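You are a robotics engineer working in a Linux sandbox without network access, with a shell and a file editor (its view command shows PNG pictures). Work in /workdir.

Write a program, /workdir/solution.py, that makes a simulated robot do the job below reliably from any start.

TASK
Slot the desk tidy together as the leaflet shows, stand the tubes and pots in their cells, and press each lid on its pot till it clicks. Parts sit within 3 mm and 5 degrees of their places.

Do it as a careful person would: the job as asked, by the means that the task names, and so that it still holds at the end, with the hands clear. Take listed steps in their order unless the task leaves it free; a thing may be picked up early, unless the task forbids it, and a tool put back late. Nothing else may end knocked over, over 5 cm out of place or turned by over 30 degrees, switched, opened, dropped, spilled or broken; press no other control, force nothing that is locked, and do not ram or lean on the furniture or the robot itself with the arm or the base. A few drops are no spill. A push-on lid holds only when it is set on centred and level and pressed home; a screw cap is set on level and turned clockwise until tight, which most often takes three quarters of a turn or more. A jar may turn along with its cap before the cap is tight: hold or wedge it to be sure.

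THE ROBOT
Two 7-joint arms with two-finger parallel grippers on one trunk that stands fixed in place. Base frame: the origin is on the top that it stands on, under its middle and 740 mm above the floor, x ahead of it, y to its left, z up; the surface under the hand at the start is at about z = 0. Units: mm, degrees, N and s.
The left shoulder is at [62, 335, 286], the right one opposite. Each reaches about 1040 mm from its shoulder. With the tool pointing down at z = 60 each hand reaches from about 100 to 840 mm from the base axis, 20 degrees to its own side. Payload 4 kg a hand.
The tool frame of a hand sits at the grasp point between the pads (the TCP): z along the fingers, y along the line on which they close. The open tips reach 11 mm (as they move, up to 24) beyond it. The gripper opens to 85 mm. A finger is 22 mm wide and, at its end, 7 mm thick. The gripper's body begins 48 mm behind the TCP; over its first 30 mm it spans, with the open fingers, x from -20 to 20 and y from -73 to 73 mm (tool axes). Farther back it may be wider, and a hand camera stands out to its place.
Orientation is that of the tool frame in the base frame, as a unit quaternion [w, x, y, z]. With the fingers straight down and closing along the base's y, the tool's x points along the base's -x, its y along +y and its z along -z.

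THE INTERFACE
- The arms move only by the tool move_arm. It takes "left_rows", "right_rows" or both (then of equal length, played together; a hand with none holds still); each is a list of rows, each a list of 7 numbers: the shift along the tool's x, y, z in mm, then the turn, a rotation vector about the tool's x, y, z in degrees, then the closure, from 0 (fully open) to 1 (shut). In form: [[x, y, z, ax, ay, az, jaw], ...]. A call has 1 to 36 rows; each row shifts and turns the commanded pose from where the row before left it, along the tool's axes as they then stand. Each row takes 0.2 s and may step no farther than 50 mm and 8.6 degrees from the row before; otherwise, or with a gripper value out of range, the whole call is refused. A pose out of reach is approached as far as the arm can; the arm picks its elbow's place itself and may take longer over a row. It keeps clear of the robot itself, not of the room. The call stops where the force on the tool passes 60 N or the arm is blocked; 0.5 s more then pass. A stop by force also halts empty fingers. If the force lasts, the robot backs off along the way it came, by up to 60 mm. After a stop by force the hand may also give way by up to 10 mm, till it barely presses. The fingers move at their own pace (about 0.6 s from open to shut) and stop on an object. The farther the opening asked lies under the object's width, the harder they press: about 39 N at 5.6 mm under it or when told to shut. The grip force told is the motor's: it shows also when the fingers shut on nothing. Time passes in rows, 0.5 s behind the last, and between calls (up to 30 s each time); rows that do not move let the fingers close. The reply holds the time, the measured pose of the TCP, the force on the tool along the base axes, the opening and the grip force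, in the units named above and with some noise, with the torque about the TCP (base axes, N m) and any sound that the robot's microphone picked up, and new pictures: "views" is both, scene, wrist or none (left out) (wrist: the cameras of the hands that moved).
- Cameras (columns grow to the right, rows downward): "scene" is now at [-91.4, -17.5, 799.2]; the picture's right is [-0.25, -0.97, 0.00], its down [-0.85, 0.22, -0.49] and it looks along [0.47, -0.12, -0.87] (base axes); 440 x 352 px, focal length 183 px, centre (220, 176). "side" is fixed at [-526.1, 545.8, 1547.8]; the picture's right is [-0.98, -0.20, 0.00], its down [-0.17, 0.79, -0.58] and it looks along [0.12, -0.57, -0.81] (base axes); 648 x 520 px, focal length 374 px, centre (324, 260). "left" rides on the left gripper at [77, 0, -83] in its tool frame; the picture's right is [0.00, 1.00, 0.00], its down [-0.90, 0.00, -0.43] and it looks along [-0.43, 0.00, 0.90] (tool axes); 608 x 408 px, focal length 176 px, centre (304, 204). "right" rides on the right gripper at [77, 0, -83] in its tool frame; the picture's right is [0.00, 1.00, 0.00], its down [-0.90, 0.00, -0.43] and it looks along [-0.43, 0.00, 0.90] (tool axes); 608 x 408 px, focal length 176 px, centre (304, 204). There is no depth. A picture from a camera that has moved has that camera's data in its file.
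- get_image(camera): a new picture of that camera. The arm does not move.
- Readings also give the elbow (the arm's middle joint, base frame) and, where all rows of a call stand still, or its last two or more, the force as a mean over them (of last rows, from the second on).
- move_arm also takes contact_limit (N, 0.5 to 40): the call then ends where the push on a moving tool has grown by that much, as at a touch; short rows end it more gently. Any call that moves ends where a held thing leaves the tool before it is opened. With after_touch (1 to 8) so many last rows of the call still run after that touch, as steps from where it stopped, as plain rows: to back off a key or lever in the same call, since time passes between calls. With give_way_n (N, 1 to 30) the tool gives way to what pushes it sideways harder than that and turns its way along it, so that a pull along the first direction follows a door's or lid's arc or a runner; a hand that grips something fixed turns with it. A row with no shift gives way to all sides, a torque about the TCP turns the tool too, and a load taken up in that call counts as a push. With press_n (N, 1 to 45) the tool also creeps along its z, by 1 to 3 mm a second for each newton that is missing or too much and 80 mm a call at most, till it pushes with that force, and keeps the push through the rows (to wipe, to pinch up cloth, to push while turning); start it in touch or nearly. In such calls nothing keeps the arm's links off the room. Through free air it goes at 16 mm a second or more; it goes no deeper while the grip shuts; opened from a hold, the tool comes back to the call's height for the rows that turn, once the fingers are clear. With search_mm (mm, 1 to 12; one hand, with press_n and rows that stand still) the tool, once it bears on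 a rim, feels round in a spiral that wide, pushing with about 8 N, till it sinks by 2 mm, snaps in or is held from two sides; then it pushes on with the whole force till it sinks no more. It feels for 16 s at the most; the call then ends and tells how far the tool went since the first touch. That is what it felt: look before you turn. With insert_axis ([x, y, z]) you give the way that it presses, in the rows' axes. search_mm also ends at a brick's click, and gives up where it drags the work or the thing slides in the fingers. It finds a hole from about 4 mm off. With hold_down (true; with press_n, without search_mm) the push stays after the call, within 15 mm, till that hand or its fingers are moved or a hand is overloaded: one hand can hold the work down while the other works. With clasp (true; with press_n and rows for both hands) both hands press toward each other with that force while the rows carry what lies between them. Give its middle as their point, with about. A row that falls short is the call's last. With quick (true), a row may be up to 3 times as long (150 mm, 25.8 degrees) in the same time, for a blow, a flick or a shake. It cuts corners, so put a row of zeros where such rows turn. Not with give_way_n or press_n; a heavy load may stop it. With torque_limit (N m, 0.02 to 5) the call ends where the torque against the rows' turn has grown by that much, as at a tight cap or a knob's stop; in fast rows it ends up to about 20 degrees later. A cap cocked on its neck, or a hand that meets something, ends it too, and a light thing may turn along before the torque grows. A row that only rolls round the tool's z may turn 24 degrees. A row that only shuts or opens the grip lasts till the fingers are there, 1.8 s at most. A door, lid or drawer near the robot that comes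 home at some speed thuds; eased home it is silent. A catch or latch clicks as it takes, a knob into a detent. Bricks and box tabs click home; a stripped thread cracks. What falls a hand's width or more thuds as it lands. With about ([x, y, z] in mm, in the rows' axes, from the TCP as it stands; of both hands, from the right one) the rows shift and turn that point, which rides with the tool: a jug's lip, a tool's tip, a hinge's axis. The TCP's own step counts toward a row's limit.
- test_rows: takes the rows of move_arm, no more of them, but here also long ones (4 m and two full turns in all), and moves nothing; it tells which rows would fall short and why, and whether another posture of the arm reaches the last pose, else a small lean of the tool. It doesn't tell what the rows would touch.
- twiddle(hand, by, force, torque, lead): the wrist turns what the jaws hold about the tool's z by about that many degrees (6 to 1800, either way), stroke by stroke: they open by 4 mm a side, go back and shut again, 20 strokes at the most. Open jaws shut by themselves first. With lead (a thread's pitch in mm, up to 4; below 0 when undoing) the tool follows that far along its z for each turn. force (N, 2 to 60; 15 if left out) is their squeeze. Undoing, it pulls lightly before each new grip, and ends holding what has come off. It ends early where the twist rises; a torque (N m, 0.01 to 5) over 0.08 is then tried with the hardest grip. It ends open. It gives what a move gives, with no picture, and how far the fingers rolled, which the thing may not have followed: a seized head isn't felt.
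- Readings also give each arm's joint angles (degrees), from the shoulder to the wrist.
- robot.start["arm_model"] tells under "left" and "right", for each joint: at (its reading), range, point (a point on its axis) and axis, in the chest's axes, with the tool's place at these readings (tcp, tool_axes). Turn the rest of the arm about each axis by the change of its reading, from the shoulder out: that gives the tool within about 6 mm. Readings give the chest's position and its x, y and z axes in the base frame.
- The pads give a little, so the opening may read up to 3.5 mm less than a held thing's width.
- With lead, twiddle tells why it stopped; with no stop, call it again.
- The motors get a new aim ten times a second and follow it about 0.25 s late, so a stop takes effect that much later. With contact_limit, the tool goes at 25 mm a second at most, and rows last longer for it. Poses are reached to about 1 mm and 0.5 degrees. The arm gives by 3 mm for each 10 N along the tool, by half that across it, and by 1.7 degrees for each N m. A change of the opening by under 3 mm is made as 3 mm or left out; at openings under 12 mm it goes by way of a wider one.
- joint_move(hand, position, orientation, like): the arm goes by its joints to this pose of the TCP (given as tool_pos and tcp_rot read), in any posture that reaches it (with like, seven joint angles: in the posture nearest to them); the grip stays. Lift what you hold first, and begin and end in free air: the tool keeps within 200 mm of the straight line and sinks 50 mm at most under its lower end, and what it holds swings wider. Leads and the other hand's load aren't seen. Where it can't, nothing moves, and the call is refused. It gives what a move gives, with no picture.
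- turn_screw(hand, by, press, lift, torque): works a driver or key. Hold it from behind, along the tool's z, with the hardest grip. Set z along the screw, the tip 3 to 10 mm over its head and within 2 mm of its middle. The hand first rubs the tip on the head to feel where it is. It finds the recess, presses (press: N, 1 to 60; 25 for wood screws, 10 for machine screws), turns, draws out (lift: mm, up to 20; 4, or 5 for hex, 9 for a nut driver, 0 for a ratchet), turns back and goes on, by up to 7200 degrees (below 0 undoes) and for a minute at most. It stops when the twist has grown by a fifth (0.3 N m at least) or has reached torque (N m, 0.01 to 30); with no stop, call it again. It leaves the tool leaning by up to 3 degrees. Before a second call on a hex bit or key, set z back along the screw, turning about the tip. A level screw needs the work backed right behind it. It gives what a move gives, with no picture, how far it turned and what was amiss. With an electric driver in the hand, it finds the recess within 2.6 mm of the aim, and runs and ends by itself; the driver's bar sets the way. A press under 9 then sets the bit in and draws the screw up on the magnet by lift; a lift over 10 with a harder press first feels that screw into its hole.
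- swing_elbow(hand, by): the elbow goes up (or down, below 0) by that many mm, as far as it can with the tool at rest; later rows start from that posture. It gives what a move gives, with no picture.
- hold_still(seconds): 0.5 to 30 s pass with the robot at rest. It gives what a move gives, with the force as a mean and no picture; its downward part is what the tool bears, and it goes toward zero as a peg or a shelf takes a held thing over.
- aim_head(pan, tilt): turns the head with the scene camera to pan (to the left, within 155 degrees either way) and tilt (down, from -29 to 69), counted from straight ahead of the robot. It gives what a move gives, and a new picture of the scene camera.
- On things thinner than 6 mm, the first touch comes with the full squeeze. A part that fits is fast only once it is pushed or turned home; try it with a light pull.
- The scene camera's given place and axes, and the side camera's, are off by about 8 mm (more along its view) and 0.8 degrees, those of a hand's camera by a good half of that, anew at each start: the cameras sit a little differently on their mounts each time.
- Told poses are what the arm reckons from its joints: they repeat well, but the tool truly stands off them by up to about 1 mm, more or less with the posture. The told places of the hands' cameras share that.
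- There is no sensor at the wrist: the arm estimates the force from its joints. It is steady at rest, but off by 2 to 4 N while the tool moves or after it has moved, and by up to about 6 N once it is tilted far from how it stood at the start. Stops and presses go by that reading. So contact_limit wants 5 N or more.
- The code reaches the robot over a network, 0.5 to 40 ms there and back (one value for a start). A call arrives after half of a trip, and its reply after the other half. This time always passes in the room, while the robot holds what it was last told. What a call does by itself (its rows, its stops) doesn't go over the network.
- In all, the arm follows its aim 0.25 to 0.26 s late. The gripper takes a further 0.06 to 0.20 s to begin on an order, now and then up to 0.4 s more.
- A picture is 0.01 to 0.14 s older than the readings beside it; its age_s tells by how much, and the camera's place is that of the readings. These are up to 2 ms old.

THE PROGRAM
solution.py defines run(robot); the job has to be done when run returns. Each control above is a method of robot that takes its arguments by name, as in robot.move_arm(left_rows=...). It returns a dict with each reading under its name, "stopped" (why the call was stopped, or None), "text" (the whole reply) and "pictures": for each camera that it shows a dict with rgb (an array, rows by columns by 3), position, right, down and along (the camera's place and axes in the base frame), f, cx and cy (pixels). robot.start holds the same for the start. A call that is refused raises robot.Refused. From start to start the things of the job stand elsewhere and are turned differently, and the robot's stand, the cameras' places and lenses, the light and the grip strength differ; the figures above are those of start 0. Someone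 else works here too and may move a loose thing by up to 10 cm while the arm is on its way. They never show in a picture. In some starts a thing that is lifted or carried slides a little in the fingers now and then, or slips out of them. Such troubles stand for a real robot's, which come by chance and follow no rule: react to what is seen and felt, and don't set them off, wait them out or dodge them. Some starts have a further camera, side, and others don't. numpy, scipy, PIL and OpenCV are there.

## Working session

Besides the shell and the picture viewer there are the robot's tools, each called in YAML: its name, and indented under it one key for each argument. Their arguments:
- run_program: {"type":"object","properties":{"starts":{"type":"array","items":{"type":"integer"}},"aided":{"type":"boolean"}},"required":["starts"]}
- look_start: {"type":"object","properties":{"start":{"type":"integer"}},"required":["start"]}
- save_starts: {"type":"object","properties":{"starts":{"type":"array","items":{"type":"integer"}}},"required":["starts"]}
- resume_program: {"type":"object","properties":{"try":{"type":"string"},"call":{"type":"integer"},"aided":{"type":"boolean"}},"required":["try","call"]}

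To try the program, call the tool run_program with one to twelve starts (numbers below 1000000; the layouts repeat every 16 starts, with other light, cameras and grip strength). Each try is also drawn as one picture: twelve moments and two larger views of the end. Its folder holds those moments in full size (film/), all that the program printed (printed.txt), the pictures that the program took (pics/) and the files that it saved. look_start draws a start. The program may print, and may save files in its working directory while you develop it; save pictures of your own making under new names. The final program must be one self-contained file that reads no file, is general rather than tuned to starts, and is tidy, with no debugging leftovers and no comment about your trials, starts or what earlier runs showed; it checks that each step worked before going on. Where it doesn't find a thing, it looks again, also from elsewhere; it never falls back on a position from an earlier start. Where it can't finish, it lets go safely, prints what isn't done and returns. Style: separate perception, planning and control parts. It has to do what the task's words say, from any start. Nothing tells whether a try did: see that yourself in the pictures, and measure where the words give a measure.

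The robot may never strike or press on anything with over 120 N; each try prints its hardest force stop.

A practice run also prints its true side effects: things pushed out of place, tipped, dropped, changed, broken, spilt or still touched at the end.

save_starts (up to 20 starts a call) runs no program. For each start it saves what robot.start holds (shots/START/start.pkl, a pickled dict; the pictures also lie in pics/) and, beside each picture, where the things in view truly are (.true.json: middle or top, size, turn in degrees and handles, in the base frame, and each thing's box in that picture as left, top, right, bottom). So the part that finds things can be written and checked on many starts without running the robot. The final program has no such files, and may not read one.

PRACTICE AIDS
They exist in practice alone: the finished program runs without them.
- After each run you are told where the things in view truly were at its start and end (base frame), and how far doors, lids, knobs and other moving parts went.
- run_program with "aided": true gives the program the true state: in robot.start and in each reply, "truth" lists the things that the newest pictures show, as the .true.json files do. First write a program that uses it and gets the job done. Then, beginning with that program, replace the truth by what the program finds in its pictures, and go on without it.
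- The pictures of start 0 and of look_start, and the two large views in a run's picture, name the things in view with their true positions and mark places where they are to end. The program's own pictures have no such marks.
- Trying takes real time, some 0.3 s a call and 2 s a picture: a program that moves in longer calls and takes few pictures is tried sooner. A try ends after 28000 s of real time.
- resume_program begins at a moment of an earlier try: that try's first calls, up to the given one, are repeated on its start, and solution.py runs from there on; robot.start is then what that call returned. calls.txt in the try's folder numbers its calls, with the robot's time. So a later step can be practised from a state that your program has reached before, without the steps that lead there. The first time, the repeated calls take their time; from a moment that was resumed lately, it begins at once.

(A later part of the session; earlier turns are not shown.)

```bash
cd /workdir; cat dev/src/50_job.py
```

```text
class Stuck(Exception):
    """The job can't be finished."""


class Dropped(Exception):
    """A held part has left the fingers, at the place that is given."""


SURE = 0.28
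CENTRED = 1.3


class Scout:
    """Moves the hands' cameras about and keeps the scene up to date.

    `strayed` are the parts that had to be searched for; `stands` tells where a part can be put back."""

    def __init__(self, robot):
        self.arms = [Arm(robot, "right"), Arm(robot, "left")]
        self.scene = Scene()
        self.strayed = set()
        self.stands = {}

    @property
    def hold(self):
        return self.arm.hold

    def use(self, arm):
        """Goes on with this arm, once the other has made way; with None, both make way."""
        for other in self.arms:
            if other is not arm and apart(other.aim, parking_pose(other)) > 50.0:
                self.arm = other
                self.go(parking_pose(other))
        self.arm = arm

    def use_for(self, place):
        """Takes the arm that is well placed to look at a place."""
        def cost(arm):
            return abs(np.linalg.norm((arm.shoulder - place)[:2]) - 430.0) - 120.0 * (arm is self.arm)

        self.use(min(self.arms, key=cost))

    def go(self, goal, height=LOOKING_HEIGHT):
        stopped = self.arm.travel(goal, height)
        self.check_hold()
        if stopped:
            raise Stuck(f"the {self.arm.side} arm didn't get through ({stopped})")

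    def check_hold(self):
        if self.arm.has_dropped:
            self.arm.hold = None
            raise Dropped(self.arm.pose.pos)

    def views_from(self, poses):
        views = []
        for pose in poses:
            self.go(pose)
            views.append(self.arm.look())
        return views

    def overview(self, place, distance):
        """Views of a place from three sides, from high up."""
        self.arm.asked = FULL_OPENING
        return self.views_from(overview_poses(self.arm, place, distance))

    def look_round(self, place):
        """Views of a place from all round, in which the known things near it are looked at again."""
        self.use_for(place)
        self.arm.asked = FULL_OPENING
        views = self.views_from(ring_poses(self.arm, place, obstacles(None, self.scene, self.arms)))
        scene = self.scene
        if np.linalg.norm(scene.base.pos - place) < 200.0:
            self.locate_tidy(views)
        for part, pose in list(scene.loose.items()):
            if np.linalg.norm(pose.pos - place) < 130.0 and pose.tilt < UPRIGHT:
                blockers = scene.solids(but=[part])
                fit = (fit_standing_panel if isinstance(part, Panel) else fit_round)(views, part, pose, blockers)
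                note('neighbour', part, fit, pose)
                if fit.share() > 0.3:
                    scene.loose[part] = fit.pose
        return views

    def survey(self):
        """Finds the base, sets each hand's camera true on it, and finds the parts."""
        self.arms[1].swing_to(parking_pose(self.arms[1]))
        self.arms[0].swing_to(survey_poses(self.arms[0])[0])
        views, close_views = [], []
        for arm in self.arms:
            self.use(arm)
            own = self.views_from(survey_poses(arm))
            close_views += self.set_camera_true(own)
            for view in own:
                view.remount(arm.mount)
            views += own
        for rack in RACKS:
            self.locate_rack(rack, views, close_views)
        for part in TUBES + POTS + LIDS:
            sighting = find_round(views, part, Area(*TABLE), self.scene)
            note('found', part, sighting)
            if sighting.sureness > SURE:
                self.scene.loose[part] = sighting.pose
        self.stands = dict(self.scene.loose)

    def set_camera_true(self, views):
        for _ in range(3):
            base = max((find_bare_base(view) for view in views), key=Fit.count)
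            if base.share() > 0.6 and base.count() > 150:
                close_views = self.views_from(calibration_poses(self.arm, base.pose))
                mount, fit = calibrate(close_views, base.pose)
                note('calibrated', mount, fit)
                if fit.share() > 0.7 and front_redness(close_views, fit.pose) > 0.1:
                    self.arm.mount, self.scene.base = mount, fit.pose
                    return close_views
            views = self.overview(np.array([250.0, 0.0, 0.0]), 420.0)
        raise Stuck("the base was not found")

    def locate_rack(self, rack, views, close_views):
        for _ in range(2):
            fit = find_rack(views, close_views, rack, self.scene.base)
            note('rack', rack, fit)
            if fit.count(FLUTES) > 60 and fit.share() > 0.3:
                self.scene.racks[rack] = fit.pose
                self.scene.loose.update({panel: self.scene.seat(panel) for panel in rack.panels})
                return
            views, close_views = self.overview(np.array([380.0, 50.0, 0.0]), 380.0), []
        raise Stuck(f"the {rack.name} was not found")

    def locate_tidy(self, views, blockers=(), trifle=0.0):
        """Brings the base's pose up to date, unless it has shifted by less than a trifle."""
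        scene = self.scene
        fit = follow_tidy(views, scene, blockers)
        note('track', self, fit)
        if fit.share() < 0.45:
            fit = find_tidy(views, scene, blockers)
            note('refound', self, fit)
        if fit.share() >= 0.45 and fit.count() > 25 and apart(fit.pose, scene.base) >= trifle:
            scene.base = fit_tidy(views, scene, fit.pose, blockers, (2, 2), grid_only=True).pose

    def spot(self, part, views, place):
        """The likeliest pose that the views show for a missing part."""
        sightings = [] if isinstance(part, Panel) else [find_round(views, part, Area(*TABLE), self.scene)]
        if not sightings or sightings[0].sureness < 2 * SURE:
            sightings.append(find_any_way(views, part, self.scene, place, 150.0))
        return max(sightings, key=lambda sighting: sighting.sureness)

    def search_for(self, part, last=None):
        """Looks for a part round the place where it last was, and then all over the table."""
        scene = self.scene
        scene.loose.pop(part, None)
        scene.fitted.pop(part, None)
        places = [np.array([x, y, 0.0]) for x in (220.0, 440.0) for y in (-300.0, -60.0, 180.0)]
        if last is not None:
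            places = [last * [1, 1, 0], *sorted(places, key=lambda place: np.linalg.norm(place - last))]
        best = Sighting(SURE, None)
        for place in places:
            for _ in range(2):
                sighting = self.spot(part, self.look_round(place), place)
                note('searched', self, part, sighting, place)
                if sighting.sureness < SURE / 2:
                    break
                middle = sighting.pose.apply(part.middle) * [1, 1, 0]
                if np.linalg.norm(middle - place) < 70.0:
                    best = max(best, sighting, key=lambda sighting: sighting.sureness)
                    break
                place = middle
            if best.sureness > 1.3 * SURE:
                break
        if not best.pose:
            raise Stuck(f"the {part.name} was not found")
        self.note_found(part, best.pose)

    def note_found(self, part, pose):
        """Enters a part that was missing in the scene."""
        scene = self.scene
        self.strayed.add(part)
        if isinstance(part, Panel) and pose.tilt < 15.0:
            if np.linalg.norm(pose.pos - scene.base.apply(part.home.pos)) < 2.5:
                scene.fitted[part] = part.home
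                return
            if np.linalg.norm(pose.pos - scene.seat(part).pos) < 2.5:
                self.strayed.remove(part)
        elif pose.tilt < UPRIGHT:
            pose = level(*pose.pos[:2], pose.pos[2] if pose.pos[2] > 5.0 else 0.0)
        scene.loose[part] = pose

    def sight(self, part, views, sure=SURE):
        """Where the views show a loose part, about where it was, and how far its top leans aside; None if it is gone."""
        scene = self.scene
        if not isinstance(part, Panel):
            sighting = sight_round(views, part, scene.loose[part], scene.solids(but=[part]))
            if sighting.sureness <= sure:
                sighting = find_round(views[-1:], part, around(scene.loose[part].pos, 130.0), scene)
            note('confirm', part, sighting)
            return sighting.pose if sighting.sureness > sure else None, 0.0
        if part in self.strayed:
            return scene.loose[part], 1.0
        rack = next(rack for rack in RACKS if part in rack.panels)
        fit = fit_rack(views, rack, scene.racks[rack], [panel for panel in rack.panels if panel in scene.loose])
        seat = fit.pose @ rack.seat(part) if fit.share() > 0.4 else scene.seat(part)
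        own = fit_standing_panel(views, part, seat)
        note('confirm', part, fit, own)
        return seat if own.share() > 0.25 else None, top_offset(part, own.pose, seat)

    def track(self, trifle=0.0):
        """Looks how the held part sits in the fingers, and where the tidy is."""
        view = self.arm.look()
        self.check_hold()
        if self.hold:
            self.hold.update(view)
        self.locate_tidy([view], [self.hold.solid(view.tool)] if self.hold else [], trifle)
        return view

    def inspect(self, part):
        """Looks straight down on a fitted part.  Returns its pose in the base's frame; None if it isn't at its place."""
        scene = self.scene
        self.go(overhead(self.arm, (scene.base @ part.home).apply(part.height * UP)))
        views = [self.track()]
        guess, blockers = scene.base @ part.home, scene.solids(but=[part])
        if isinstance(part, Panel):
            fit = fit_standing_panel(views, part, guess, blockers)
        else:
            fit = fit_round(views, part, guess, blockers, (6, 3, 2))
        pose = scene.base.inverse() @ fit.pose
        note('inspect', self, part, fit, pose)
        return pose if fit.share() > 0.4 else None


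class Handler(Scout):
    """Takes parts into a hand, however they stand or lie, and sets them down."""

    def reach(self, goal, way_out):
        """Brings the fingers to the goal, the last bit against the way out.  Returns whether nothing was in the way."""
        above = goal.shifted((DEEPEST + 8.0) * way_out)
        self.go(above)
        self.arm.settle(above, 0.4)
        return not self.arm.guide(above, straight(above, goal, 5.0), contact_limit=8.0)

    def withdraw(self, opening, way_out=UP):
        """Opens the fingers and draws back."""
        arm = self.arm
        arm.hold = None
        arm.grip(min(opening, FULL_OPENING))
        arm.move(arm.aim.shifted((DEEPEST + 8.0) * way_out), 10.0)
        arm.move(arm.aim.at_height(max(arm.aim.pos[2], LOOKING_HEIGHT + 20.0)))

    def give_up_grip(self, opening, way_out):
        note('missed', self)
        self.scene.bumps.append(self.arm.tips)
        self.withdraw(opening, way_out)

    def grip_top(self, part, pose):
        """Shuts the fingers on the top of a part.  Returns whether they hold it."""
        arm = self.arm
        arm.grip(gripping_opening(part))
        note('grip', self)
        if abs(arm.opening - part.width) < 2.5:
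            taken = between_pads(part, pose.inverse() @ arm.pose)
            arm.hold = Hold(part, arm.opening, taken, taken, arm.look() if isinstance(part, Panel) else None)
        return bool(arm.hold)

    def take_as_planned(self, part, plan):
        """Grips a part by its top, after a look whether it is still there.  Returns whether that worked."""
        scene, planned_at = self.scene, self.scene.loose[part]
        self.use(plan.arm)
        arm = self.arm
        arm.asked = approach_opening(part)
        self.go((spun(planned_at, plan.spin_from) @ plan.grasp).at_height(max(LOOKING_HEIGHT, planned_at.pos[2] + 150.0)))
        views = [arm.look()]
        seen, aside = self.sight(part, views)
        if not seen:
            self.search_for(part, planned_at.pos)
            return False
        scene.loose[part] = seen
        if apart(seen, planned_at) > 8.0:
            return False
        pose, way_out, opening = spun(seen, plan.spin_from), seen.rot[:, 2], approach_opening(part) + 2.0 * max(0.0, aside - 1.0)
        arm.asked = opening
        clear = self.reach(pose @ plan.grasp, way_out)
        still, _ = self.sight(part, [*views[:isinstance(part, Panel)], arm.look()], SURE / 2)
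        if clear and still and apart(still, seen) < 4.0 and self.grip_top(part, pose):
            del scene.loose[part]
            arm.move(arm.aim.shifted(15.0 * way_out), 5.0)
            return True
        self.give_up_grip(opening, way_out)
        self.search_for(part, seen.pos)
        return False

    def pinch(self, part, pinch):
        """Grips a fallen part across its width and lifts it a little.  Returns whether that worked."""
        self.use(pinch.arm)
        arm, way_out, opening = self.arm, -pinch.tool.rot[:, 2], min(FULL_OPENING, pinch.width + 11.0)
        arm.asked = opening
        self.reach(pinch.tool, way_out)
        note('pinching', self, pinch)
        if np.linalg.norm(arm.pose.pos - pinch.tool.pos) < 3.5:
            arm.grip(pinch.width - 9.0)
            note('pinched', self, pinch)
            if abs(arm.opening - pinch.width) < 6.0:
                grasp = self.scene.loose.pop(part).inverse() @ arm.pose
                arm.hold = Hold(part, arm.opening, grasp, grasp)
                arm.move(arm.aim.shifted(15.0 * UP), 5.0)
                return True
        self.give_up_grip(opening, way_out)
        self.search_for(part, pinch.tool.pos)
        return False

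    def drag(self, panel, drag):
        """Bears on a fallen panel with the shut fingers and drags it along."""
        self.use(drag.arm)
        arm = self.arm
        arm.asked = 0.0
        self.reach(drag.tool.shifted(-8.0 * UP), UP)
        note('bearing', self, drag.tool.pos)
        arm.move(arm.aim.shifted(drag.shift), 4.0, press_n=7.0)
        note('dragged', self)
        self.withdraw(0.0)
        self.search_for(panel, arm.pose.pos)

    def hand_over(self, panel, pinch):
        """Picks up a lying panel and passes it to the other hand.  Returns that hand's plan; None if it failed."""
        scene, lay = self.scene, self.scene.loose[panel]
        if not self.pinch(panel, pinch):
            return None
        giver, taker = sorted(self.arms, key=lambda arm: arm is not pinch.arm)
        self.go(pinch.goal @ giver.hold.grasp, pinch.goal.pos[2])
        views, guess = [giver.look()], giver.hold.pose(giver.pose)
        self.check_hold()
        self.arm, taker.asked = taker, approach_opening(panel) + 10.0
        views += self.views_from(poses_beside(panel, guess, taker))
        fit = fit_held_out(views, panel, guess, [])
        pose = fit_any_way(views[1:], panel, fit.pose, reaches=(2, 1.5), slack=(1, 1, 1, 0.5, 0.5, 0.5)).pose
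        plan = plan_passing(panel, pose, giver.pose, giver.opening, taker, scene, obstacles(panel, scene, self.arms))
        note('offered', self, panel, fit, pose, guess, plan)
        if plan and fit.share() > 0.4 and not giver.has_dropped:
            if self.reach(pose @ plan.grasp, pose.rot[:, 2]) and self.grip_top(panel, pose):
                self.arm = giver
                self.withdraw(pinch.width + 12.0, -giver.pose.rot[:, 2])
                self.use(taker)
                return plan
            self.give_up_grip(approach_opening(panel) + 10.0, pose.rot[:, 2])
        self.use(giver)
        self.check_hold()
        self.set_down(lay)
        self.search_for(panel, lay.pos)
        return None

    def set_down(self, pose):
        """Brings the held part to a pose on the table or on a tray, and lets it go there."""
        arm, opening = self.arm, self.hold.opening + 9.0
        goal = pose @ self.hold.grasp
        self.go(goal.shifted(30.0 * UP), self.carrying_height())
        arm.move(goal.shifted(-6.0 * UP), 3.0, contact_limit=6.0)
        note('set down', self, goal.pos)
        self.withdraw(opening, -arm.pose.rot[:, 2])

    def carrying_height(self):
        return TALLEST + 35.0 + np.linalg.norm(self.hold.grasp.pos)

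    def pick_up_panel(self, panel, may_drag):
        """Takes one step toward holding a fallen panel by its top.  Returns the plan for it once it is so held."""
        pinch = plan_handover(panel, self.scene, self.arms)
        note('handover', panel, pinch)
        drag = plan_drag(panel, self.scene, self.arms) if not pinch or (may_drag and pinch.cost > AWKWARD) else None
        if drag:
            note('drag', drag)
            return self.drag(panel, drag)
        if not pinch:
            raise Stuck(f"the {panel.name} lies out of the fingers' reach")
        return self.hand_over(panel, pinch)

    def stand_up(self, part):
        """Stands a fallen cup or lid up again, where it stood before."""
        place = self.stands.get(part, self.scene.loose[part]).pos * [1, 1, 0]
        pinch = plan_standing_up(part, place, self.scene, self.arms)
        note('standing up', part, pinch)
        if not pinch:
            raise Stuck(f"the {part.name} lies out of the fingers' reach")
        if self.pinch(part, pinch):
            self.set_down(pinch.goal)
            self.search_for(part, place)

    def take(self, part):
        """Gets the part into a hand, held by its top.  Returns the plan for it; None if it turns out to be fitted."""
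        scene = self.scene
        scene.bumps.clear()
        if part not in scene.loose:
            self.search_for(part)
        for tries in range(8):
            if part in scene.fitted:
                return None
            plan = plan_taking(part, scene, self.arms, self.arm)
            if plan:
                note('plan', part, plan)
                if not isinstance(part, Panel) and (part not in self.stands or scene.loose[part].pos[2] < 5.0):
                    self.stands[part] = scene.loose[part]
                plan = plan if self.take_as_planned(part, plan) else None
            elif isinstance(part, Panel):
                plan = self.pick_up_panel(part, may_drag=tries % 3 < 2)
            else:
                self.stand_up(part)
            if plan:
                return plan
        raise Stuck(f"the {part.name} could not be taken")


class Job(Handler):
    """Fits the parts in the leaflet's order."""

    def tool_for(self, pose):
        """The tool's pose that brings the held part to a pose in the base's frame."""
        return self.scene.base @ pose @ self.hold.grasp

    def misplacement(self, target):
        """How far the held part is off the target: a shift in the base's axes, and the tilt."""
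        pose = self.scene.base.inverse() @ self.hold.pose(self.arm.pose)
        return pose.pos - target.pos, pose.tilt

    def carry_over(self, target):
        """Carries the held part to above its place, and looks there how things stand."""
        height = self.carrying_height()
        for _ in range(3):
            goal = self.tool_for(target).at_height(height)
            self.go(goal, height)
            self.track()
            if apart(self.tool_for(target), goal) < 15.0:
                break

    def hover(self, pose):
        """Brings the held part exactly to a pose in the base's frame, after a last look.  Returns the tool's pose."""
        for _ in range(3):
            self.carry_over(pose)
            self.arm.move(self.tool_for(pose.shifted(UP)))
            before = self.scene.base
            self.track(trifle=5.0)
            if self.scene.base is before:
                break
        goal = self.tool_for(pose)
        self.arm.move(goal)
        self.arm.settle(goal, 0.3)
        self.check_hold()
        return goal

    def seated(self, target):
        """Whether the held part has gone all the way down, and a panel level too."""
        part = self.hold.part
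        self.hold.update(self.arm.look())
        self.check_hold()
        shift, tilt = self.misplacement(target)
        note('seated', self, shift, tilt)
        if isinstance(part, Panel):
            return shift[2] < (4.0 if part in self.strayed else 2.2) and tilt < 2.0
        return shift[2] < 27.0

    def slot_sloping(self, panel, target):
        for aside, beyond in ((0.0, 0.0), (0.0, 2.0), (1.5, 2.0), (-1.5, 2.0), (3.0, 4.0), (-3.0, 4.0)):
            dip, rest = tilt_in(panel, self.hold, aside, beyond)
            start = self.hover(dip[0])
            trim = start.inverse() @ self.arm.aim
            if not self.arm.follow([self.tool_for(pose) @ trim for pose in dip[1:]], contact_limit=6.0):
                self.arm.follow([self.tool_for(pose) @ trim for pose in rest], contact_limit=8.0)
                if self.seated(target):
                    return True
            note('retry', self)
            self.arm.move(self.arm.aim.shifted(14.0 * UP), 4.0)
        return False

    def lower_in(self, part, target):
        for aside in ((0, 0), (0, 0), (0, 1), (0, -1), (1, 0), (-1, 0), (0, 2), (0, -2)):
            pose = target @ level(*(1.5 if isinstance(part, Panel) else 4.0) * np.array(aside), 0.0)
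            start = self.hover(pose.shifted(entry_height(part) * UP))
            self.arm.guide(start, straight(start, self.tool_for(pose.shifted(-5.0 * UP)), 4.0), contact_limit=8.0)
            if self.seated(target):
                return True
            self.arm.move(self.arm.aim.at_height(start.pos[2]), 8.0)
        return False

    def press_on(self, lid, target):
        for _ in range(2):
            pose = Pose(self.scene.fitted[lid.pot].pos + (lid.pot.height - PLUG) * UP, target.rot)
            start = self.hover(pose.shifted(entry_height(lid) * UP))
            self.arm.guide(start, straight(start, self.tool_for(pose.shifted(-3.0 * UP)), 2.0), contact_limit=8.0)
            self.check_hold()
            note('touch', self, self.misplacement(pose))
            for options in ({}, {"search_mm": 5.0}):
                clicked = self.arm.press(28.0, **options)
                note('press', self, self.misplacement(pose))
                if clicked:
                    return True
            self.arm.move(self.arm.aim.at_height(start.pos[2]), 4.0)
        return False

    def let_go(self, part):
        """Lets a fitted part go.  Returns where the tool stood, in the base's frame."""
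        self.arm.hold = None
        self.arm.grip(release_opening(part))
        stood = self.scene.base.inverse() @ self.arm.pose
        self.withdraw(release_opening(part))
        return stood

    def centre(self, part, stood):
        """Shifts a cup, or a pot by its lid's knob, to the middle of its cell.  Returns whether it is there.

        It is gripped again just where the tool stood when it was let go, so only the shift need be exact."""
        for tries_left in range(3, -1, -1):
            pose = self.inspect(part)
            if not pose:
                return False
            self.scene.fitted[part] = pose
            if apart(pose, part.home) < CENTRED or not tries_left:
                return True
            arm, tool = self.arm, self.scene.base @ stood
            self.reach(tool, UP)
            arm.settle(tool, 0.3)
            arm.grip(gripping_opening(part))
            shift = self.scene.base.rot @ (part.home.pos - pose.pos)
            arm.follow([arm.aim.shifted(2.0 * UP), *[arm.aim.shifted(2.0 * UP + shift)] * 2, arm.aim.shifted(shift)])
            note('shifted', self, shift)
            stood = self.let_go(part)

    def straighten(self, panel):
        """Sets a sloping panel upright if it leans in its groove, as the slotted panels need it."""
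        pose = self.inspect(panel)
        aside = top_offset(panel, pose, panel.home) if pose else 0.0
        plan = aside > 2.5 and plan_taking(panel, self.scene, self.arms, self.arm)
        if plan and plan.cost < CRAMPED:
            self.use(plan.arm)
            self.arm.asked = approach_opening(panel) + 2.0 * aside
            if self.reach(self.scene.base @ panel.home @ plan.grasp, UP):
                self.arm.grip(gripping_opening(panel))
            note('straightened', self, aside)
            self.let_go(panel)

    def install(self, part):
        """Takes a part and fits it, or looks where it has got to instead."""
        if part is SLOTTED[0]:
            for panel in SLOPING:
                self.straighten(panel)
        plan = self.take(part)
        if not plan:
            return
        target = spun(part.home, plan.spin_to)
        fitting = self.slot_sloping if part in SLOPING else self.press_on if part in LIDS else self.lower_in
        if fitting(part, target):
            stood = self.let_go(part)
            self.scene.fitted[part] = part.home
            if self.inspect(part) if isinstance(part, Panel) else self.centre(part, stood):
                return
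        else:
            self.set_down(self.stands[part])
        self.search_for(part, self.arm.pose.pos)

    def fit(self, part):
        for _ in range(5):
            try:
                self.install(part)
            except Dropped as drop:
                note('DROPPED', self)
                self.search_for(part, *drop.args)
            if part in self.scene.fitted:
                return
        raise Stuck(f"the {part.name} would not go in")

    def review(self, part):
        """A last look at a tube or at a lidded pot, which is centred again if it has shifted."""
        pose = self.inspect(part)
        if not pose:
            self.search_for(part, self.scene.base.apply(part.home.pos))
            self.fit(part)
        elif apart(pose, part.home) > CENTRED + 1.0:
            self.scene.fitted[part] = pose
            plan = plan_taking(part, self.scene, self.arms, self.arm)
            if plan and plan.cost < CRAMPED:
                self.use(plan.arm)
                self.arm.asked = release_opening(part)
                self.centre(part, spun(pose, plan.spin_from) @ plan.grasp)

    def do(self):
        self.survey()
        for part in PARTS:
            self.fit(part)
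        for part in TUBES + LIDS:
            self.review(part)

    def clear_hands(self):
        """Sets down what a hand may still hold, and takes both hands out of the way."""
        for self.arm in self.arms:
            with contextlib.suppress(Stuck, Dropped):
                if self.hold:
                    self.set_down(self.stands.get(self.hold.part, self.hold.pose(self.arm.pose).at_height(0.0)))
        self.use(None)


def run(robot):
    job = Job(robot)
    try:
        job.do()
    except (Stuck, robot.Refused) as trouble:
        print(f"Not finished: {trouble}.  Not fitted:", ", ".join(part.name for part in PARTS if part not in job.scene.fitted))
    with contextlib.suppress(Stuck, robot.Refused):
        job.clear_hands()
```

```bash
cd /workdir; cat dev/src/35_plan.py
```

```text
# ======================================================================================
# Planning
# ======================================================================================

TALLEST = BASE_TOP + max(tube.height for tube in TUBES)
LOOKING_HEIGHT = TALLEST + 40.0
SWINGING_HEIGHT = TALLEST + 100.0
COLUMN_RADIUS = 72.0
UPRIGHT = 10.0
DEEPEST = 34.0


def robot_outline(arms):
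    """Points on the robot's post and on the columns of its arms."""
    plate = [[x, y, 115.0] for x in (-70, 0, 40, 70) for y in (-22, 0, 22)]
    pole = [circle(22.0, z, 10) + [10.0 - 0.146 * (z - 110.0), 0.0, 0.0] for z in range(110, 600, 30)]
    columns = [circle(COLUMN_RADIUS, z, 16) + [*arm.shoulder[:2], 0.0] for arm in arms for z in range(20, 380, 30)]
    return np.concatenate([plate, circle(42.0, 80.0), *pole, *columns])


def leaflet_outline(scene, free):
    """Points on the slope of the leaflets, which lean back behind the slotted panels, except at a free place."""
    rack = scene.racks[RACKS[1]]
    points = rack.apply([[LEAFLET_FOOT + back, y, LEAFLET_SLOPE * back]
                         for back in range(0, 200, 10) for y in range(*LEAFLET_ENDS, 15)])
    return points[np.abs(rack.local(points)[:, 1] - rack.local(free)[1]) > 45.0]


def clearance(tool, opening, points):
    """How near the hand comes to any of the points; below zero it overlaps them."""
    local = tool.local(points)
    local = local[(np.abs(local[:, :2]).max(1) < 125.0) & (local[:, 2] < 50.0)]
    boxes = np.concatenate([gripper_boxes(opening), CAMERA_AND_WRIST])
    outside = np.abs(local[:, None] - boxes.mean(1)) - np.abs(boxes[:, 1] - boxes[:, 0]) / 2
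    distance = np.linalg.norm(np.maximum(outside, 0.0), axis=-1) + np.minimum(outside.max(-1), 0.0)
    return distance.min(initial=30.0)


def approach_opening(part):
    return part.width + (10.0 if isinstance(part, Panel) else 14.0)


def gripping_opening(part):
    return part.width - 4.0 if isinstance(part, Cup) else 0.0


def release_opening(part):
    return part.width + (5.0 if isinstance(part, Cup) else 7.0)


def grasps(part):
    """The ways to hold the part by its top, cheapest first: (cost, the tool's pose in the part's frame)."""
    def hold(top, depth, heading=0.0, lean=0.0, along=0.0):
        reach = tip_reach(part.width) * math.cos(math.radians(lean)) + 7.0 * math.sin(math.radians(lean))
        return pointing_down([0.0, along, top - depth + reach], heading, lean)

    if isinstance(part, Panel):
        ways = [(0.9 * (DEEPEST - depth) + 0.5 * abs(along) + 3.0 * (heading < 0), hold(part.top(along), depth, heading, 0, along))
                for depth in (DEEPEST, 27.0, 20.0, 14.0, 9.0) for heading in (90.0, -90.0)
                for along in (0, -12, 12, -28, 28, -44, 44) if depth < part.top(along) - 13.0]
    else:
        depths = (12.0,) if isinstance(part, Lid) else (DEEPEST, 27.0, 20.0, 15.0, 11.5)
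        ways = [(0.4 * lean + 0.4 * (depths[0] - depth), hold(part.height, depth, 0.0, lean))
                for depth in depths for lean in (0.0, 12.0, 24.0, 34.0)]
    return [(cost - min(map(first, ways)), grasp) for cost, grasp in sorted(ways, key=first)]


def between_pads(part, grasp):
    """A grasp as it is once the pads have centred the part and squared it up."""
    if not isinstance(part, Panel):
        return Pose(grasp.pos * [1, 0, 1], grasp.rot)
    squared = Rotation.align_vectors([np.sign(grasp.rot[0, 1]) * np.array([1.0, 0.0, 0.0])], [grasp.rot[:, 1]])[0]
    return Pose(grasp.pos * [0, 1, 1], squared.as_matrix() @ grasp.rot)


@dataclass
class Plan:
    """Which arm holds a part how, and how the part's frame is spun where it is taken and where it is put."""
    arm: object
    grasp: Pose
    spin_from: float
    spin_to: float
    cost: float


AWKWARD = 35.0
CRAMPED = 90.0


def pose_cost(arm, tool, opening, points):
    """How awkward it is to come down to this pose: over CRAMPED where the hand meets things, infinite out of reach."""
    low, high = arm.posture(tool), arm.posture(tool.at_height(max(tool.pos[2], LOOKING_HEIGHT + 60.0)))
    if low is None or high is None or abs(low[6]) > 158.0 or max(abs(low[5]), abs(high[5])) > 112.0:
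        return math.inf
    room = clearance(tool, opening, points)
    strain = max(0.0, 45.0 - high[3]) + max(0.0, low[3] - 130.0) + max(0.0, abs(low[6]) - 140.0)
    return 0.4 * strain + (40.0 / (room + 0.7) if room > 0.0 else 60.0 - 30.0 * room)


def obstacles(part, scene, arms):
    """Points on all that the hand must keep off, but for the table and the trays."""
    poses = scene.poses()
    others = [pose.apply(other.outline()[::1 + 2 * (share < 1.0)] * [1.0, 1.0, share]) for other, pose in poses.items()
              for share in (1.0, 0.75, 0.5, 0.25, 0.0)[:1 if isinstance(other, Lid) else 5] if other is not part]
    return np.concatenate([robot_outline(arms), leaflet_outline(scene, poses.get(part, scene.base).pos), *others, *scene.bumps])


def near(points, place):
    return points[np.linalg.norm(points[:, :2] - place[:2], axis=1) < 330.0]


def floor(scene, place, radius=200.0, step=7.0):
    """Points on the table and on the trays round a place."""
    grid = around(place, radius, step)
    points = np.c_[grid.x.ravel(), grid.y.ravel(), np.zeros(grid.x.size)]
    for tray in scene.trays():
        points[Solid(tray).hides(np.array([*place[:2], 1e6]), points + UP), 2] = BASE_TOP
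    return points


def best_plan(part, pose, target, points, arms, working):
    """The best way to take the part from a pose to the target pose; None if there is none."""
    ends = [(pose, approach_opening(part), near(points, pose.pos)), (target, release_opening(part), near(points, target.pos))]
    spins = np.array([0.0] if isinstance(part, Panel) else np.arange(0.0, 360.0, 10.0))
    best = Plan(None, None, 0.0, 0.0, math.inf)
    for cost, grasp in grasps(part):
        for arm in arms if cost < best.cost else []:
            costs, rolls = [], []
            for place, opening, things in ends:
                tools = [spun(place, spin) @ grasp for spin in spins]
                costs.append(np.array([pose_cost(arm, tool, opening, things) for tool in tools]))
                rolls.append(np.array([arm.roll(tool) for tool in tools]))
            total = (cost + 5.0 * (arm is not working) + costs[0][:, None] + costs[1]
                     + 0.01 * (np.abs(rolls[0][:, None] - rolls[1]) + np.abs(rolls[0][:, None] - arm.joints[6])))
            if total.min() < best.cost:
                best = Plan(arm, grasp, *spins[list(np.unravel_index(total.argmin(), total.shape))], total.min())
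    return best if best.arm else None


def plan_taking(part, scene, arms, working):
    """How to take a part by its top from where it is to its place; None if it has fallen so that this can't be done."""
    pose, points = scene.poses()[part], obstacles(part, scene, arms)
    if pose.tilt < UPRIGHT:
        return best_plan(part, pose, scene.base @ part.home, points, arms, working)
    if isinstance(part, Panel) and pose.tilt < 62.0:
        plan = best_plan(part, pose, scene.base @ part.home, np.r_[points, floor(scene, pose.pos)], arms, working)
        return plan if plan and plan.cost < AWKWARD else None
    return None


@dataclass
class Pinch:
    """A grip across a fallen part, and the pose that the part is then brought to."""
    arm: object
    tool: Pose
    width: float
    goal: Pose
    cost: float


def edge_grips(panel, pose):
    """Grips across a lying panel, from edge to edge: (the tool's pose, the width)."""
    lengthwise = pose.rot @ unit(np.array([0.0, 1.0, panel.slope / 2]))
    closing = unit(np.cross(UP, lengthwise))
    for along, side in itertools.product((-50.0, -35.0, -18.0, 0.0, 18.0, 35.0, 50.0), (1.0, -1.0)):
        if along * side >= 0.0:
            axes = np.array([side * lengthwise, -side * closing, np.cross(closing, lengthwise)]).T
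            section = pose.apply([[x, along, z] for x in (-BOARD / 2, BOARD / 2) for z in (0.0, panel.top(along))]) @ axes
            width = np.ptp(section[:, 1]) + 11.0 * panel.slope
            middle = [*section.mean(0)[:2], section[:, 2].max() + 0.5 - tip_reach(width)]
            yield Pose(axes @ middle, axes), width


def hand_points(tool, opening):
    """Points all through a hand."""
    shares = np.array(list(itertools.product(np.linspace(0.0, 1.0, 4), repeat=3)))
    boxes = np.concatenate([gripper_boxes(opening), CAMERA_AND_WRIST])
    return tool.apply((boxes[:, :1] + shares * (boxes[:, 1:] - boxes[:, :1])).reshape(-1, 3))


MEETING_PLACE = np.array([400.0, 0.0, 250.0])


def steepness(pose):
    """How far from flat a panel lies."""
    return math.degrees(math.acos(min(1.0, abs(pose.rot[2, 0]))))


def plan_passing(panel, pose, holding, width, taker, scene, points):
    """How the taker grips a panel that the other hand holds out by its edges; None if there is no room for that."""
    other_hand = np.concatenate([hand_points(holding, width) + [shift, 0.0, 0.0] for shift in (-5.0, 5.0)])
    plan = best_plan(panel, pose, scene.base @ panel.home, np.r_[points, other_hand], [taker], taker)
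    return plan if plan and plan.cost < CRAMPED else None


def plan_handover(panel, scene, arms):
    """How one hand picks a lying panel up by its edges and holds it out, top edge first, to the other."""
    pose, points = scene.loose[panel], obstacles(panel, scene, arms)
    pinches = []
    for (tool, width), (giver, taker) in itertools.product(edge_grips(panel, pose), (arms, arms[::-1])):
        rolled = turn([45.0 * giver.mirror, 0.0, 0.0]) @ about_z(90.0 * math.copysign(1.0, pose.rot[2, 0]) * giver.mirror)
        meeting = Pose(MEETING_PLACE, rolled)
        holding = meeting @ pose.inverse() @ tool
        cost = (pose_cost(giver, tool, width + 11.0, near(points, pose.pos)) + pose_cost(giver, holding, width, points[:0])
                + 1.5 * max(0.0, steepness(pose) - 20.0))
        if cost < min((pinch.cost for pinch in pinches), default=CRAMPED):
            plan = plan_passing(panel, meeting, holding, width, taker, scene, points)
            if plan:
                pinches.append(Pinch(giver, tool, width, meeting, cost + 0.4 * plan.cost))
    return min(pinches, key=lambda pinch: pinch.cost, default=None)


def poses_beside(panel, pose, taker):
    """Poses from which the taker sees the under face of a held-out panel, clear of its top edge."""
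    below = -math.copysign(1.0, pose.rot[2, 0])
    ways = [[pose @ pointing_down([below * aside, 0.0, panel.height + 50.0], heading) for aside in (120.0, 70.0)]
            for heading in (90.0, -90.0)]
    return min(ways, key=lambda tools: pose_cost(taker, tools[1], FULL_OPENING, np.zeros((0, 3))))


@dataclass
class Drag:
    """Where the shut fingers bear on a fallen panel, and how they shift it."""
    arm: object
    tool: Pose
    shift: np.ndarray
    cost: float


def plan_drag(panel, scene, arms):
    """How to drag a fallen panel so that it comes to lie flat, with room for the fingers at its edges."""
    pose, points = scene.loose[panel], near(obstacles(panel, scene, arms), scene.loose[panel].pos)
    face = math.copysign(1.0, pose.rot[2, 0])
    presses = [Drag(arm, tool, None, pose_cost(arm, tool, 0.0, points) + 0.1 * abs(along) + 20.0 * abs(share - 0.5))
               for arm, along, share, heading in itertools.product(arms, (0, -25, 25), (0.5, 0.3, 0.7), range(0, 360, 30))
               for tool in [pointing_down(pose.apply([face * BOARD / 2, along, share * panel.top(along)])
                                          + tip_reach(0.0) * UP, heading)]]
    press = min(presses, key=lambda drag: drag.cost)
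    lowest = min(BASE_TOP, pose.apply(panel.corners())[:, 2].min())
    flat, things = panel.laid_flat(pose, lowest + BOARD / 2), np.r_[points, floor(scene, pose.pos)]
    things = things[things[:, 2] > lowest + 6.0]

    def swept(moved):
        _, y, z = moved.local(things).T
        return np.sum((np.abs(y) < panel.half_length + 2.0) & (z > -2.0) & (z < panel.top(y) + 2.0))

    drags = []
    for way, length in itertools.product(range(0, 360, 30), (25.0, 45.0, 70.0, 100.0)):
        shift = about_z(way) @ [length, 0.0, 0.0]
        if steepness(pose) < 25.0 or face * pose.rot[:, 0] @ shift > 0.3 * length:
            moved = flat.shifted(shift)
            pinch = min(pose_cost(arm, tool, width + 20.0, points) for tool, width in edge_grips(panel, moved) for arm in arms)
            cost = (press.cost + pose_cost(press.arm, press.tool.shifted(shift), 0.0, points) + pinch + 0.15 * length
                    + 4.0 * swept(moved) + swept(flat.shifted(shift / 2)) + 0.04 * apart(moved, level(*MEETING_PLACE)))
            drags.append(replace(press, shift=shift, cost=cost))
    return min((drag for drag in drags if drag.cost < 3 * CRAMPED), key=lambda drag: drag.cost, default=None)


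def plan_standing_up(part, place, scene, arms):
    """How to grip a fallen cup or lid across its width and set it down at a place, turned as far up as can be."""
    pose, points = scene.loose[part], obstacles(part, scene, arms)
    centre = pose.apply(part.filling().mean(0))
    toward_top = bearing(pose.rot[:, 2])
    things = [np.r_[near(points, spot), floor(scene, spot, step=10.0)] for spot in (centre, place)]
    pinches = []
    for arm, lean, side, deep in itertools.product(arms, np.arange(-15.0, 61.0, 15.0), (1.0, -1.0), (10.0, 4.0)):
        tool = pointing_down(centre, toward_top + 90.0 + 90.0 * side, side * lean).nudged([0, 0, deep - tip_reach(44.0), 0, 0, 0])
        turned = min(pose.tilt, lean + 60.0)
        cost = pose_cost(arm, tool, 58.0, things[0]) + pose.tilt - turned + 0.1 * abs(turned - 2 * lean) + 10.0 - deep
        for spin in np.arange(0.0, 360.0, 20.0) if cost < math.inf else []:
            axes = about_z(spin) @ turn(about_z(toward_top) @ [0.0, -turned, 0.0]) @ pose.rot
            goal = Pose(place - (part.corners() @ axes.T)[:, 2].min() * UP, axes)
            total = cost + pose_cost(arm, goal @ pose.inverse() @ tool, 52.0, things[1])
            pinches.append(Pinch(arm, tool, 2 * CUP_RADIUS, goal, total))
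    return min((pinch for pinch in pinches if pinch.cost < 2 * CRAMPED), key=lambda pinch: pinch.cost, default=None)


def straight(start, goal, step=40.0, spin=None):
    """Poses along the straight way to the goal; `spin` is the turn about the vertical on the way."""
    spin = wrap(goal.heading - start.heading) if spin is None else spin
    rest = turn_vector((about_z(spin) @ start.rot).T @ goal.rot)
    count = max(1, math.ceil(max(np.linalg.norm(goal.pos - start.pos) / step, (abs(spin) + np.linalg.norm(rest)) / 8.4)))
    return [Pose(start.pos + share * (goal.pos - start.pos), about_z(share * spin) @ start.rot @ turn(share * rest))
            for share in np.arange(1, count + 1) / count]


def kept_off(arm, tool):
    """The pose moved out from the post and the arms' columns, to where the hand can turn freely."""
    for centre, radius in ((np.zeros(2), 150.0), (arm.shoulder[:2], 210.0), (arm.shoulder[:2] * [1, -1], 175.0)):
        way = tool.pos[:2] - centre
        tool = tool.shifted(np.r_[unit(way) * max(0.0, radius - np.linalg.norm(way)), 0.0])
    return tool


def route(arm, goal, height):
    """Rows that go up to the height at least, across without overrunning the last joint, and down to the goal."""
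    start, end = (pose.at_height(max(pose.pos[2], height)) for pose in (arm.aim, goal))
    roll = arm.roll(end) - arm.joints[6] - wrap(arm.roll(start) - arm.joints[6])
    spin = wrap(arm.way(end) - arm.way(start)) - arm.mirror * roll
    across = [kept_off(arm, pose) for pose in straight(kept_off(arm, start), kept_off(arm, end), spin=spin)]
    poses = [arm.aim]
    for pose in [start, kept_off(arm, start), *across, end, goal]:
        step = poses[-1].inverse() @ pose
        if np.linalg.norm(step.pos) > 0.01 or np.linalg.norm(turn_vector(step.rot)) > 0.01:
            poses += straight(poses[-1], pose, 45.0)
        if (pose is start or pose is end) and abs(pose.pos[2] - (arm.aim if pose is start else goal).pos[2]) > 20.0:
            poses.append(pose)
    return poses[1:] or [goal]


def viewpoint(arm, target, heading, lean=0.0, distance=250.0, aside=0.0):
    """A tool pose from which the camera has the target in clear view."""
    tool = pointing_down(np.zeros(3), heading, lean)
    sight = about_z(heading) @ turn([0.0, -lean - 15.0, 0.0]) @ -UP
    tool = tool.shifted(target - distance * sight - tool.rot @ CAMERA_MOUNT.pos + aside * tool.rot[:, 1])
    tool = kept_off(arm, tool.at_height(max(tool.pos[2], LOOKING_HEIGHT)))
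    return tool if abs(arm.roll(tool)) < 160.0 else viewpoint(arm, target, heading + 15.0, lean, distance, aside)


def overhead(arm, target):
    """A tool pose that has the camera straight above the target, with the wrist turned little."""
    def above(heading):
        tool = pointing_down([*target[:2], max(LOOKING_HEIGHT, target[2] + 70.0)], heading)
        return tool.shifted(-CAMERA_MOUNT.pos[0] * tool.rot[:, 0])

    def cost(tool):
        roll = arm.roll(tool)
        return 4.0 * apart(tool, kept_off(arm, tool)) + abs(roll - arm.joints[6]) + 10.0 * max(0.0, abs(roll) - 150.0)

    return kept_off(arm, min((above(arm.aim.heading + spin) for spin in range(0, 360, 15)), key=cost))


def ring_poses(arm, place, points):
    """Poses that show a place aslant from four sides, as far as the arm can get there, and from above."""
    def candidates(side):
        for radius, heading in itertools.product((185.0, 130.0, 75.0), np.arange(0.0, 360.0, 20.0)):
            eye = place * [1, 1, 0] + about_z(side) @ [radius, 0.0, 0.0]
            tool = pointing_down(eye + (LOOKING_HEIGHT + 35.0) * UP, heading)
            tool = tool.shifted(-CAMERA_MOUNT.pos[0] * tool.rot[:, 0])
            if -50.0 < (eye - place) @ tool.rot[:, 0] < 110.0 and apart(tool, kept_off(arm, tool)) < 1.0:
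                yield pose_cost(arm, tool, FULL_OPENING, points) - 0.2 * radius + 0.03 * abs(arm.roll(tool) - arm.joints[6]), tool

    nearest = bearing(arm.aim.pos - place) // 90 * 90
    best = [min(candidates(nearest + 90.0 * quarter), key=first, default=(math.inf, None)) for quarter in range(4)]
    return [tool for cost, tool in best if cost < 0.0] + [overhead(arm, place + (LOOKING_HEIGHT - 35.0) * UP)]


def calibration_poses(arm, base):
    """Poses that show the base from all round, in the order that turns the wrist least."""
    way = bearing(base.pos - arm.shoulder)
    poses = [viewpoint(arm, base.apply(BASE_TOP * UP), way + heading, lean, distance, aside)
             for heading, lean, distance, aside in ((60, 0, 280, -60), (75, -12, 240, 60), (150, 10, 260, 60),
                                                    (170, -10, 240, -60), (240, 0, 240, 30), (300, 0, 240, -30))]
    return sorted(poses, key=arm.roll, reverse=bool(arm.joints[6] > 0))


def overview_poses(arm, place, distance=300.0):
    """Poses that show a place from three sides, as far as the arm reaches them."""
    way = bearing(place - arm.shoulder)
    poses = [viewpoint(arm, place, way + heading, 0.0, distance) for heading in (90.0, 180.0, 270.0)]
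    return sorted((pose for pose in poses if arm.posture(pose) is not None), key=arm.roll, reverse=bool(arm.joints[6] > 0))


def tilt_in(panel, hold, aside, beyond):
    """A sloping panel's way into its groove, which is hardly longer than it, as poses in the base's frame.

    One lower corner dips in first, slides to the groove's end, and the rest is let down after it."""
    end = -1.0 if hold.taken.heading > 0 else 1.0
    u = panel.home.pos[0] + aside

    def corner_at(v, z, pitch):
        return Pose([u, end * v, z], turn([-end * pitch, 0.0, 0.0])) @ level(0.0, -end * panel.half_length, 0.0)

    near, far = panel.half_length - 3.5, panel.half_length + 0.9 + beyond
    dip = [corner_at(near, z, 4.0) for z in np.linspace(BASE_TOP + 3.0, BASE_TOP - 5.0, 5)]
    slide = [corner_at(v, BASE_TOP - 5.0, 4.0) for v in np.linspace(near, far, 5)[1:]]
    let_down = [corner_at(far + 1.2 * share, BASE_TOP - 5.0, 4.0 - 4.0 * share) for share in np.arange(1, 7) / 6]
    sink = [corner_at(far + 1.2, z, 0.0) for z in np.linspace(BASE_TOP - 6.5, GROOVE_FLOOR - 3.5, 5)]
    return dip, slide + let_down + sink


def entry_height(part):
    """How far above its place a part is still free of the tidy."""
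    if isinstance(part, Panel):
        return part.height + 5.0
    return 14.0 if isinstance(part, Lid) else 70.0 if part in TUBES else 56.0


def survey_poses(arm):
    """Two high poses that show the arm's half of the table."""
    if arm.side == "left":
        return [pointing_down([250, 60, 380], 90), pointing_down([400, 150, 380], 180)]
    return [pointing_down([400, -270, 380], 180), pointing_down([220, -170, 380], 270)]


def parking_pose(arm):
    """A pose that keeps the arm out of the other's way."""
    return pointing_down([330, 480, 360], 170) if arm.side == "left" else pointing_down([330, -500, 360], 190)
```

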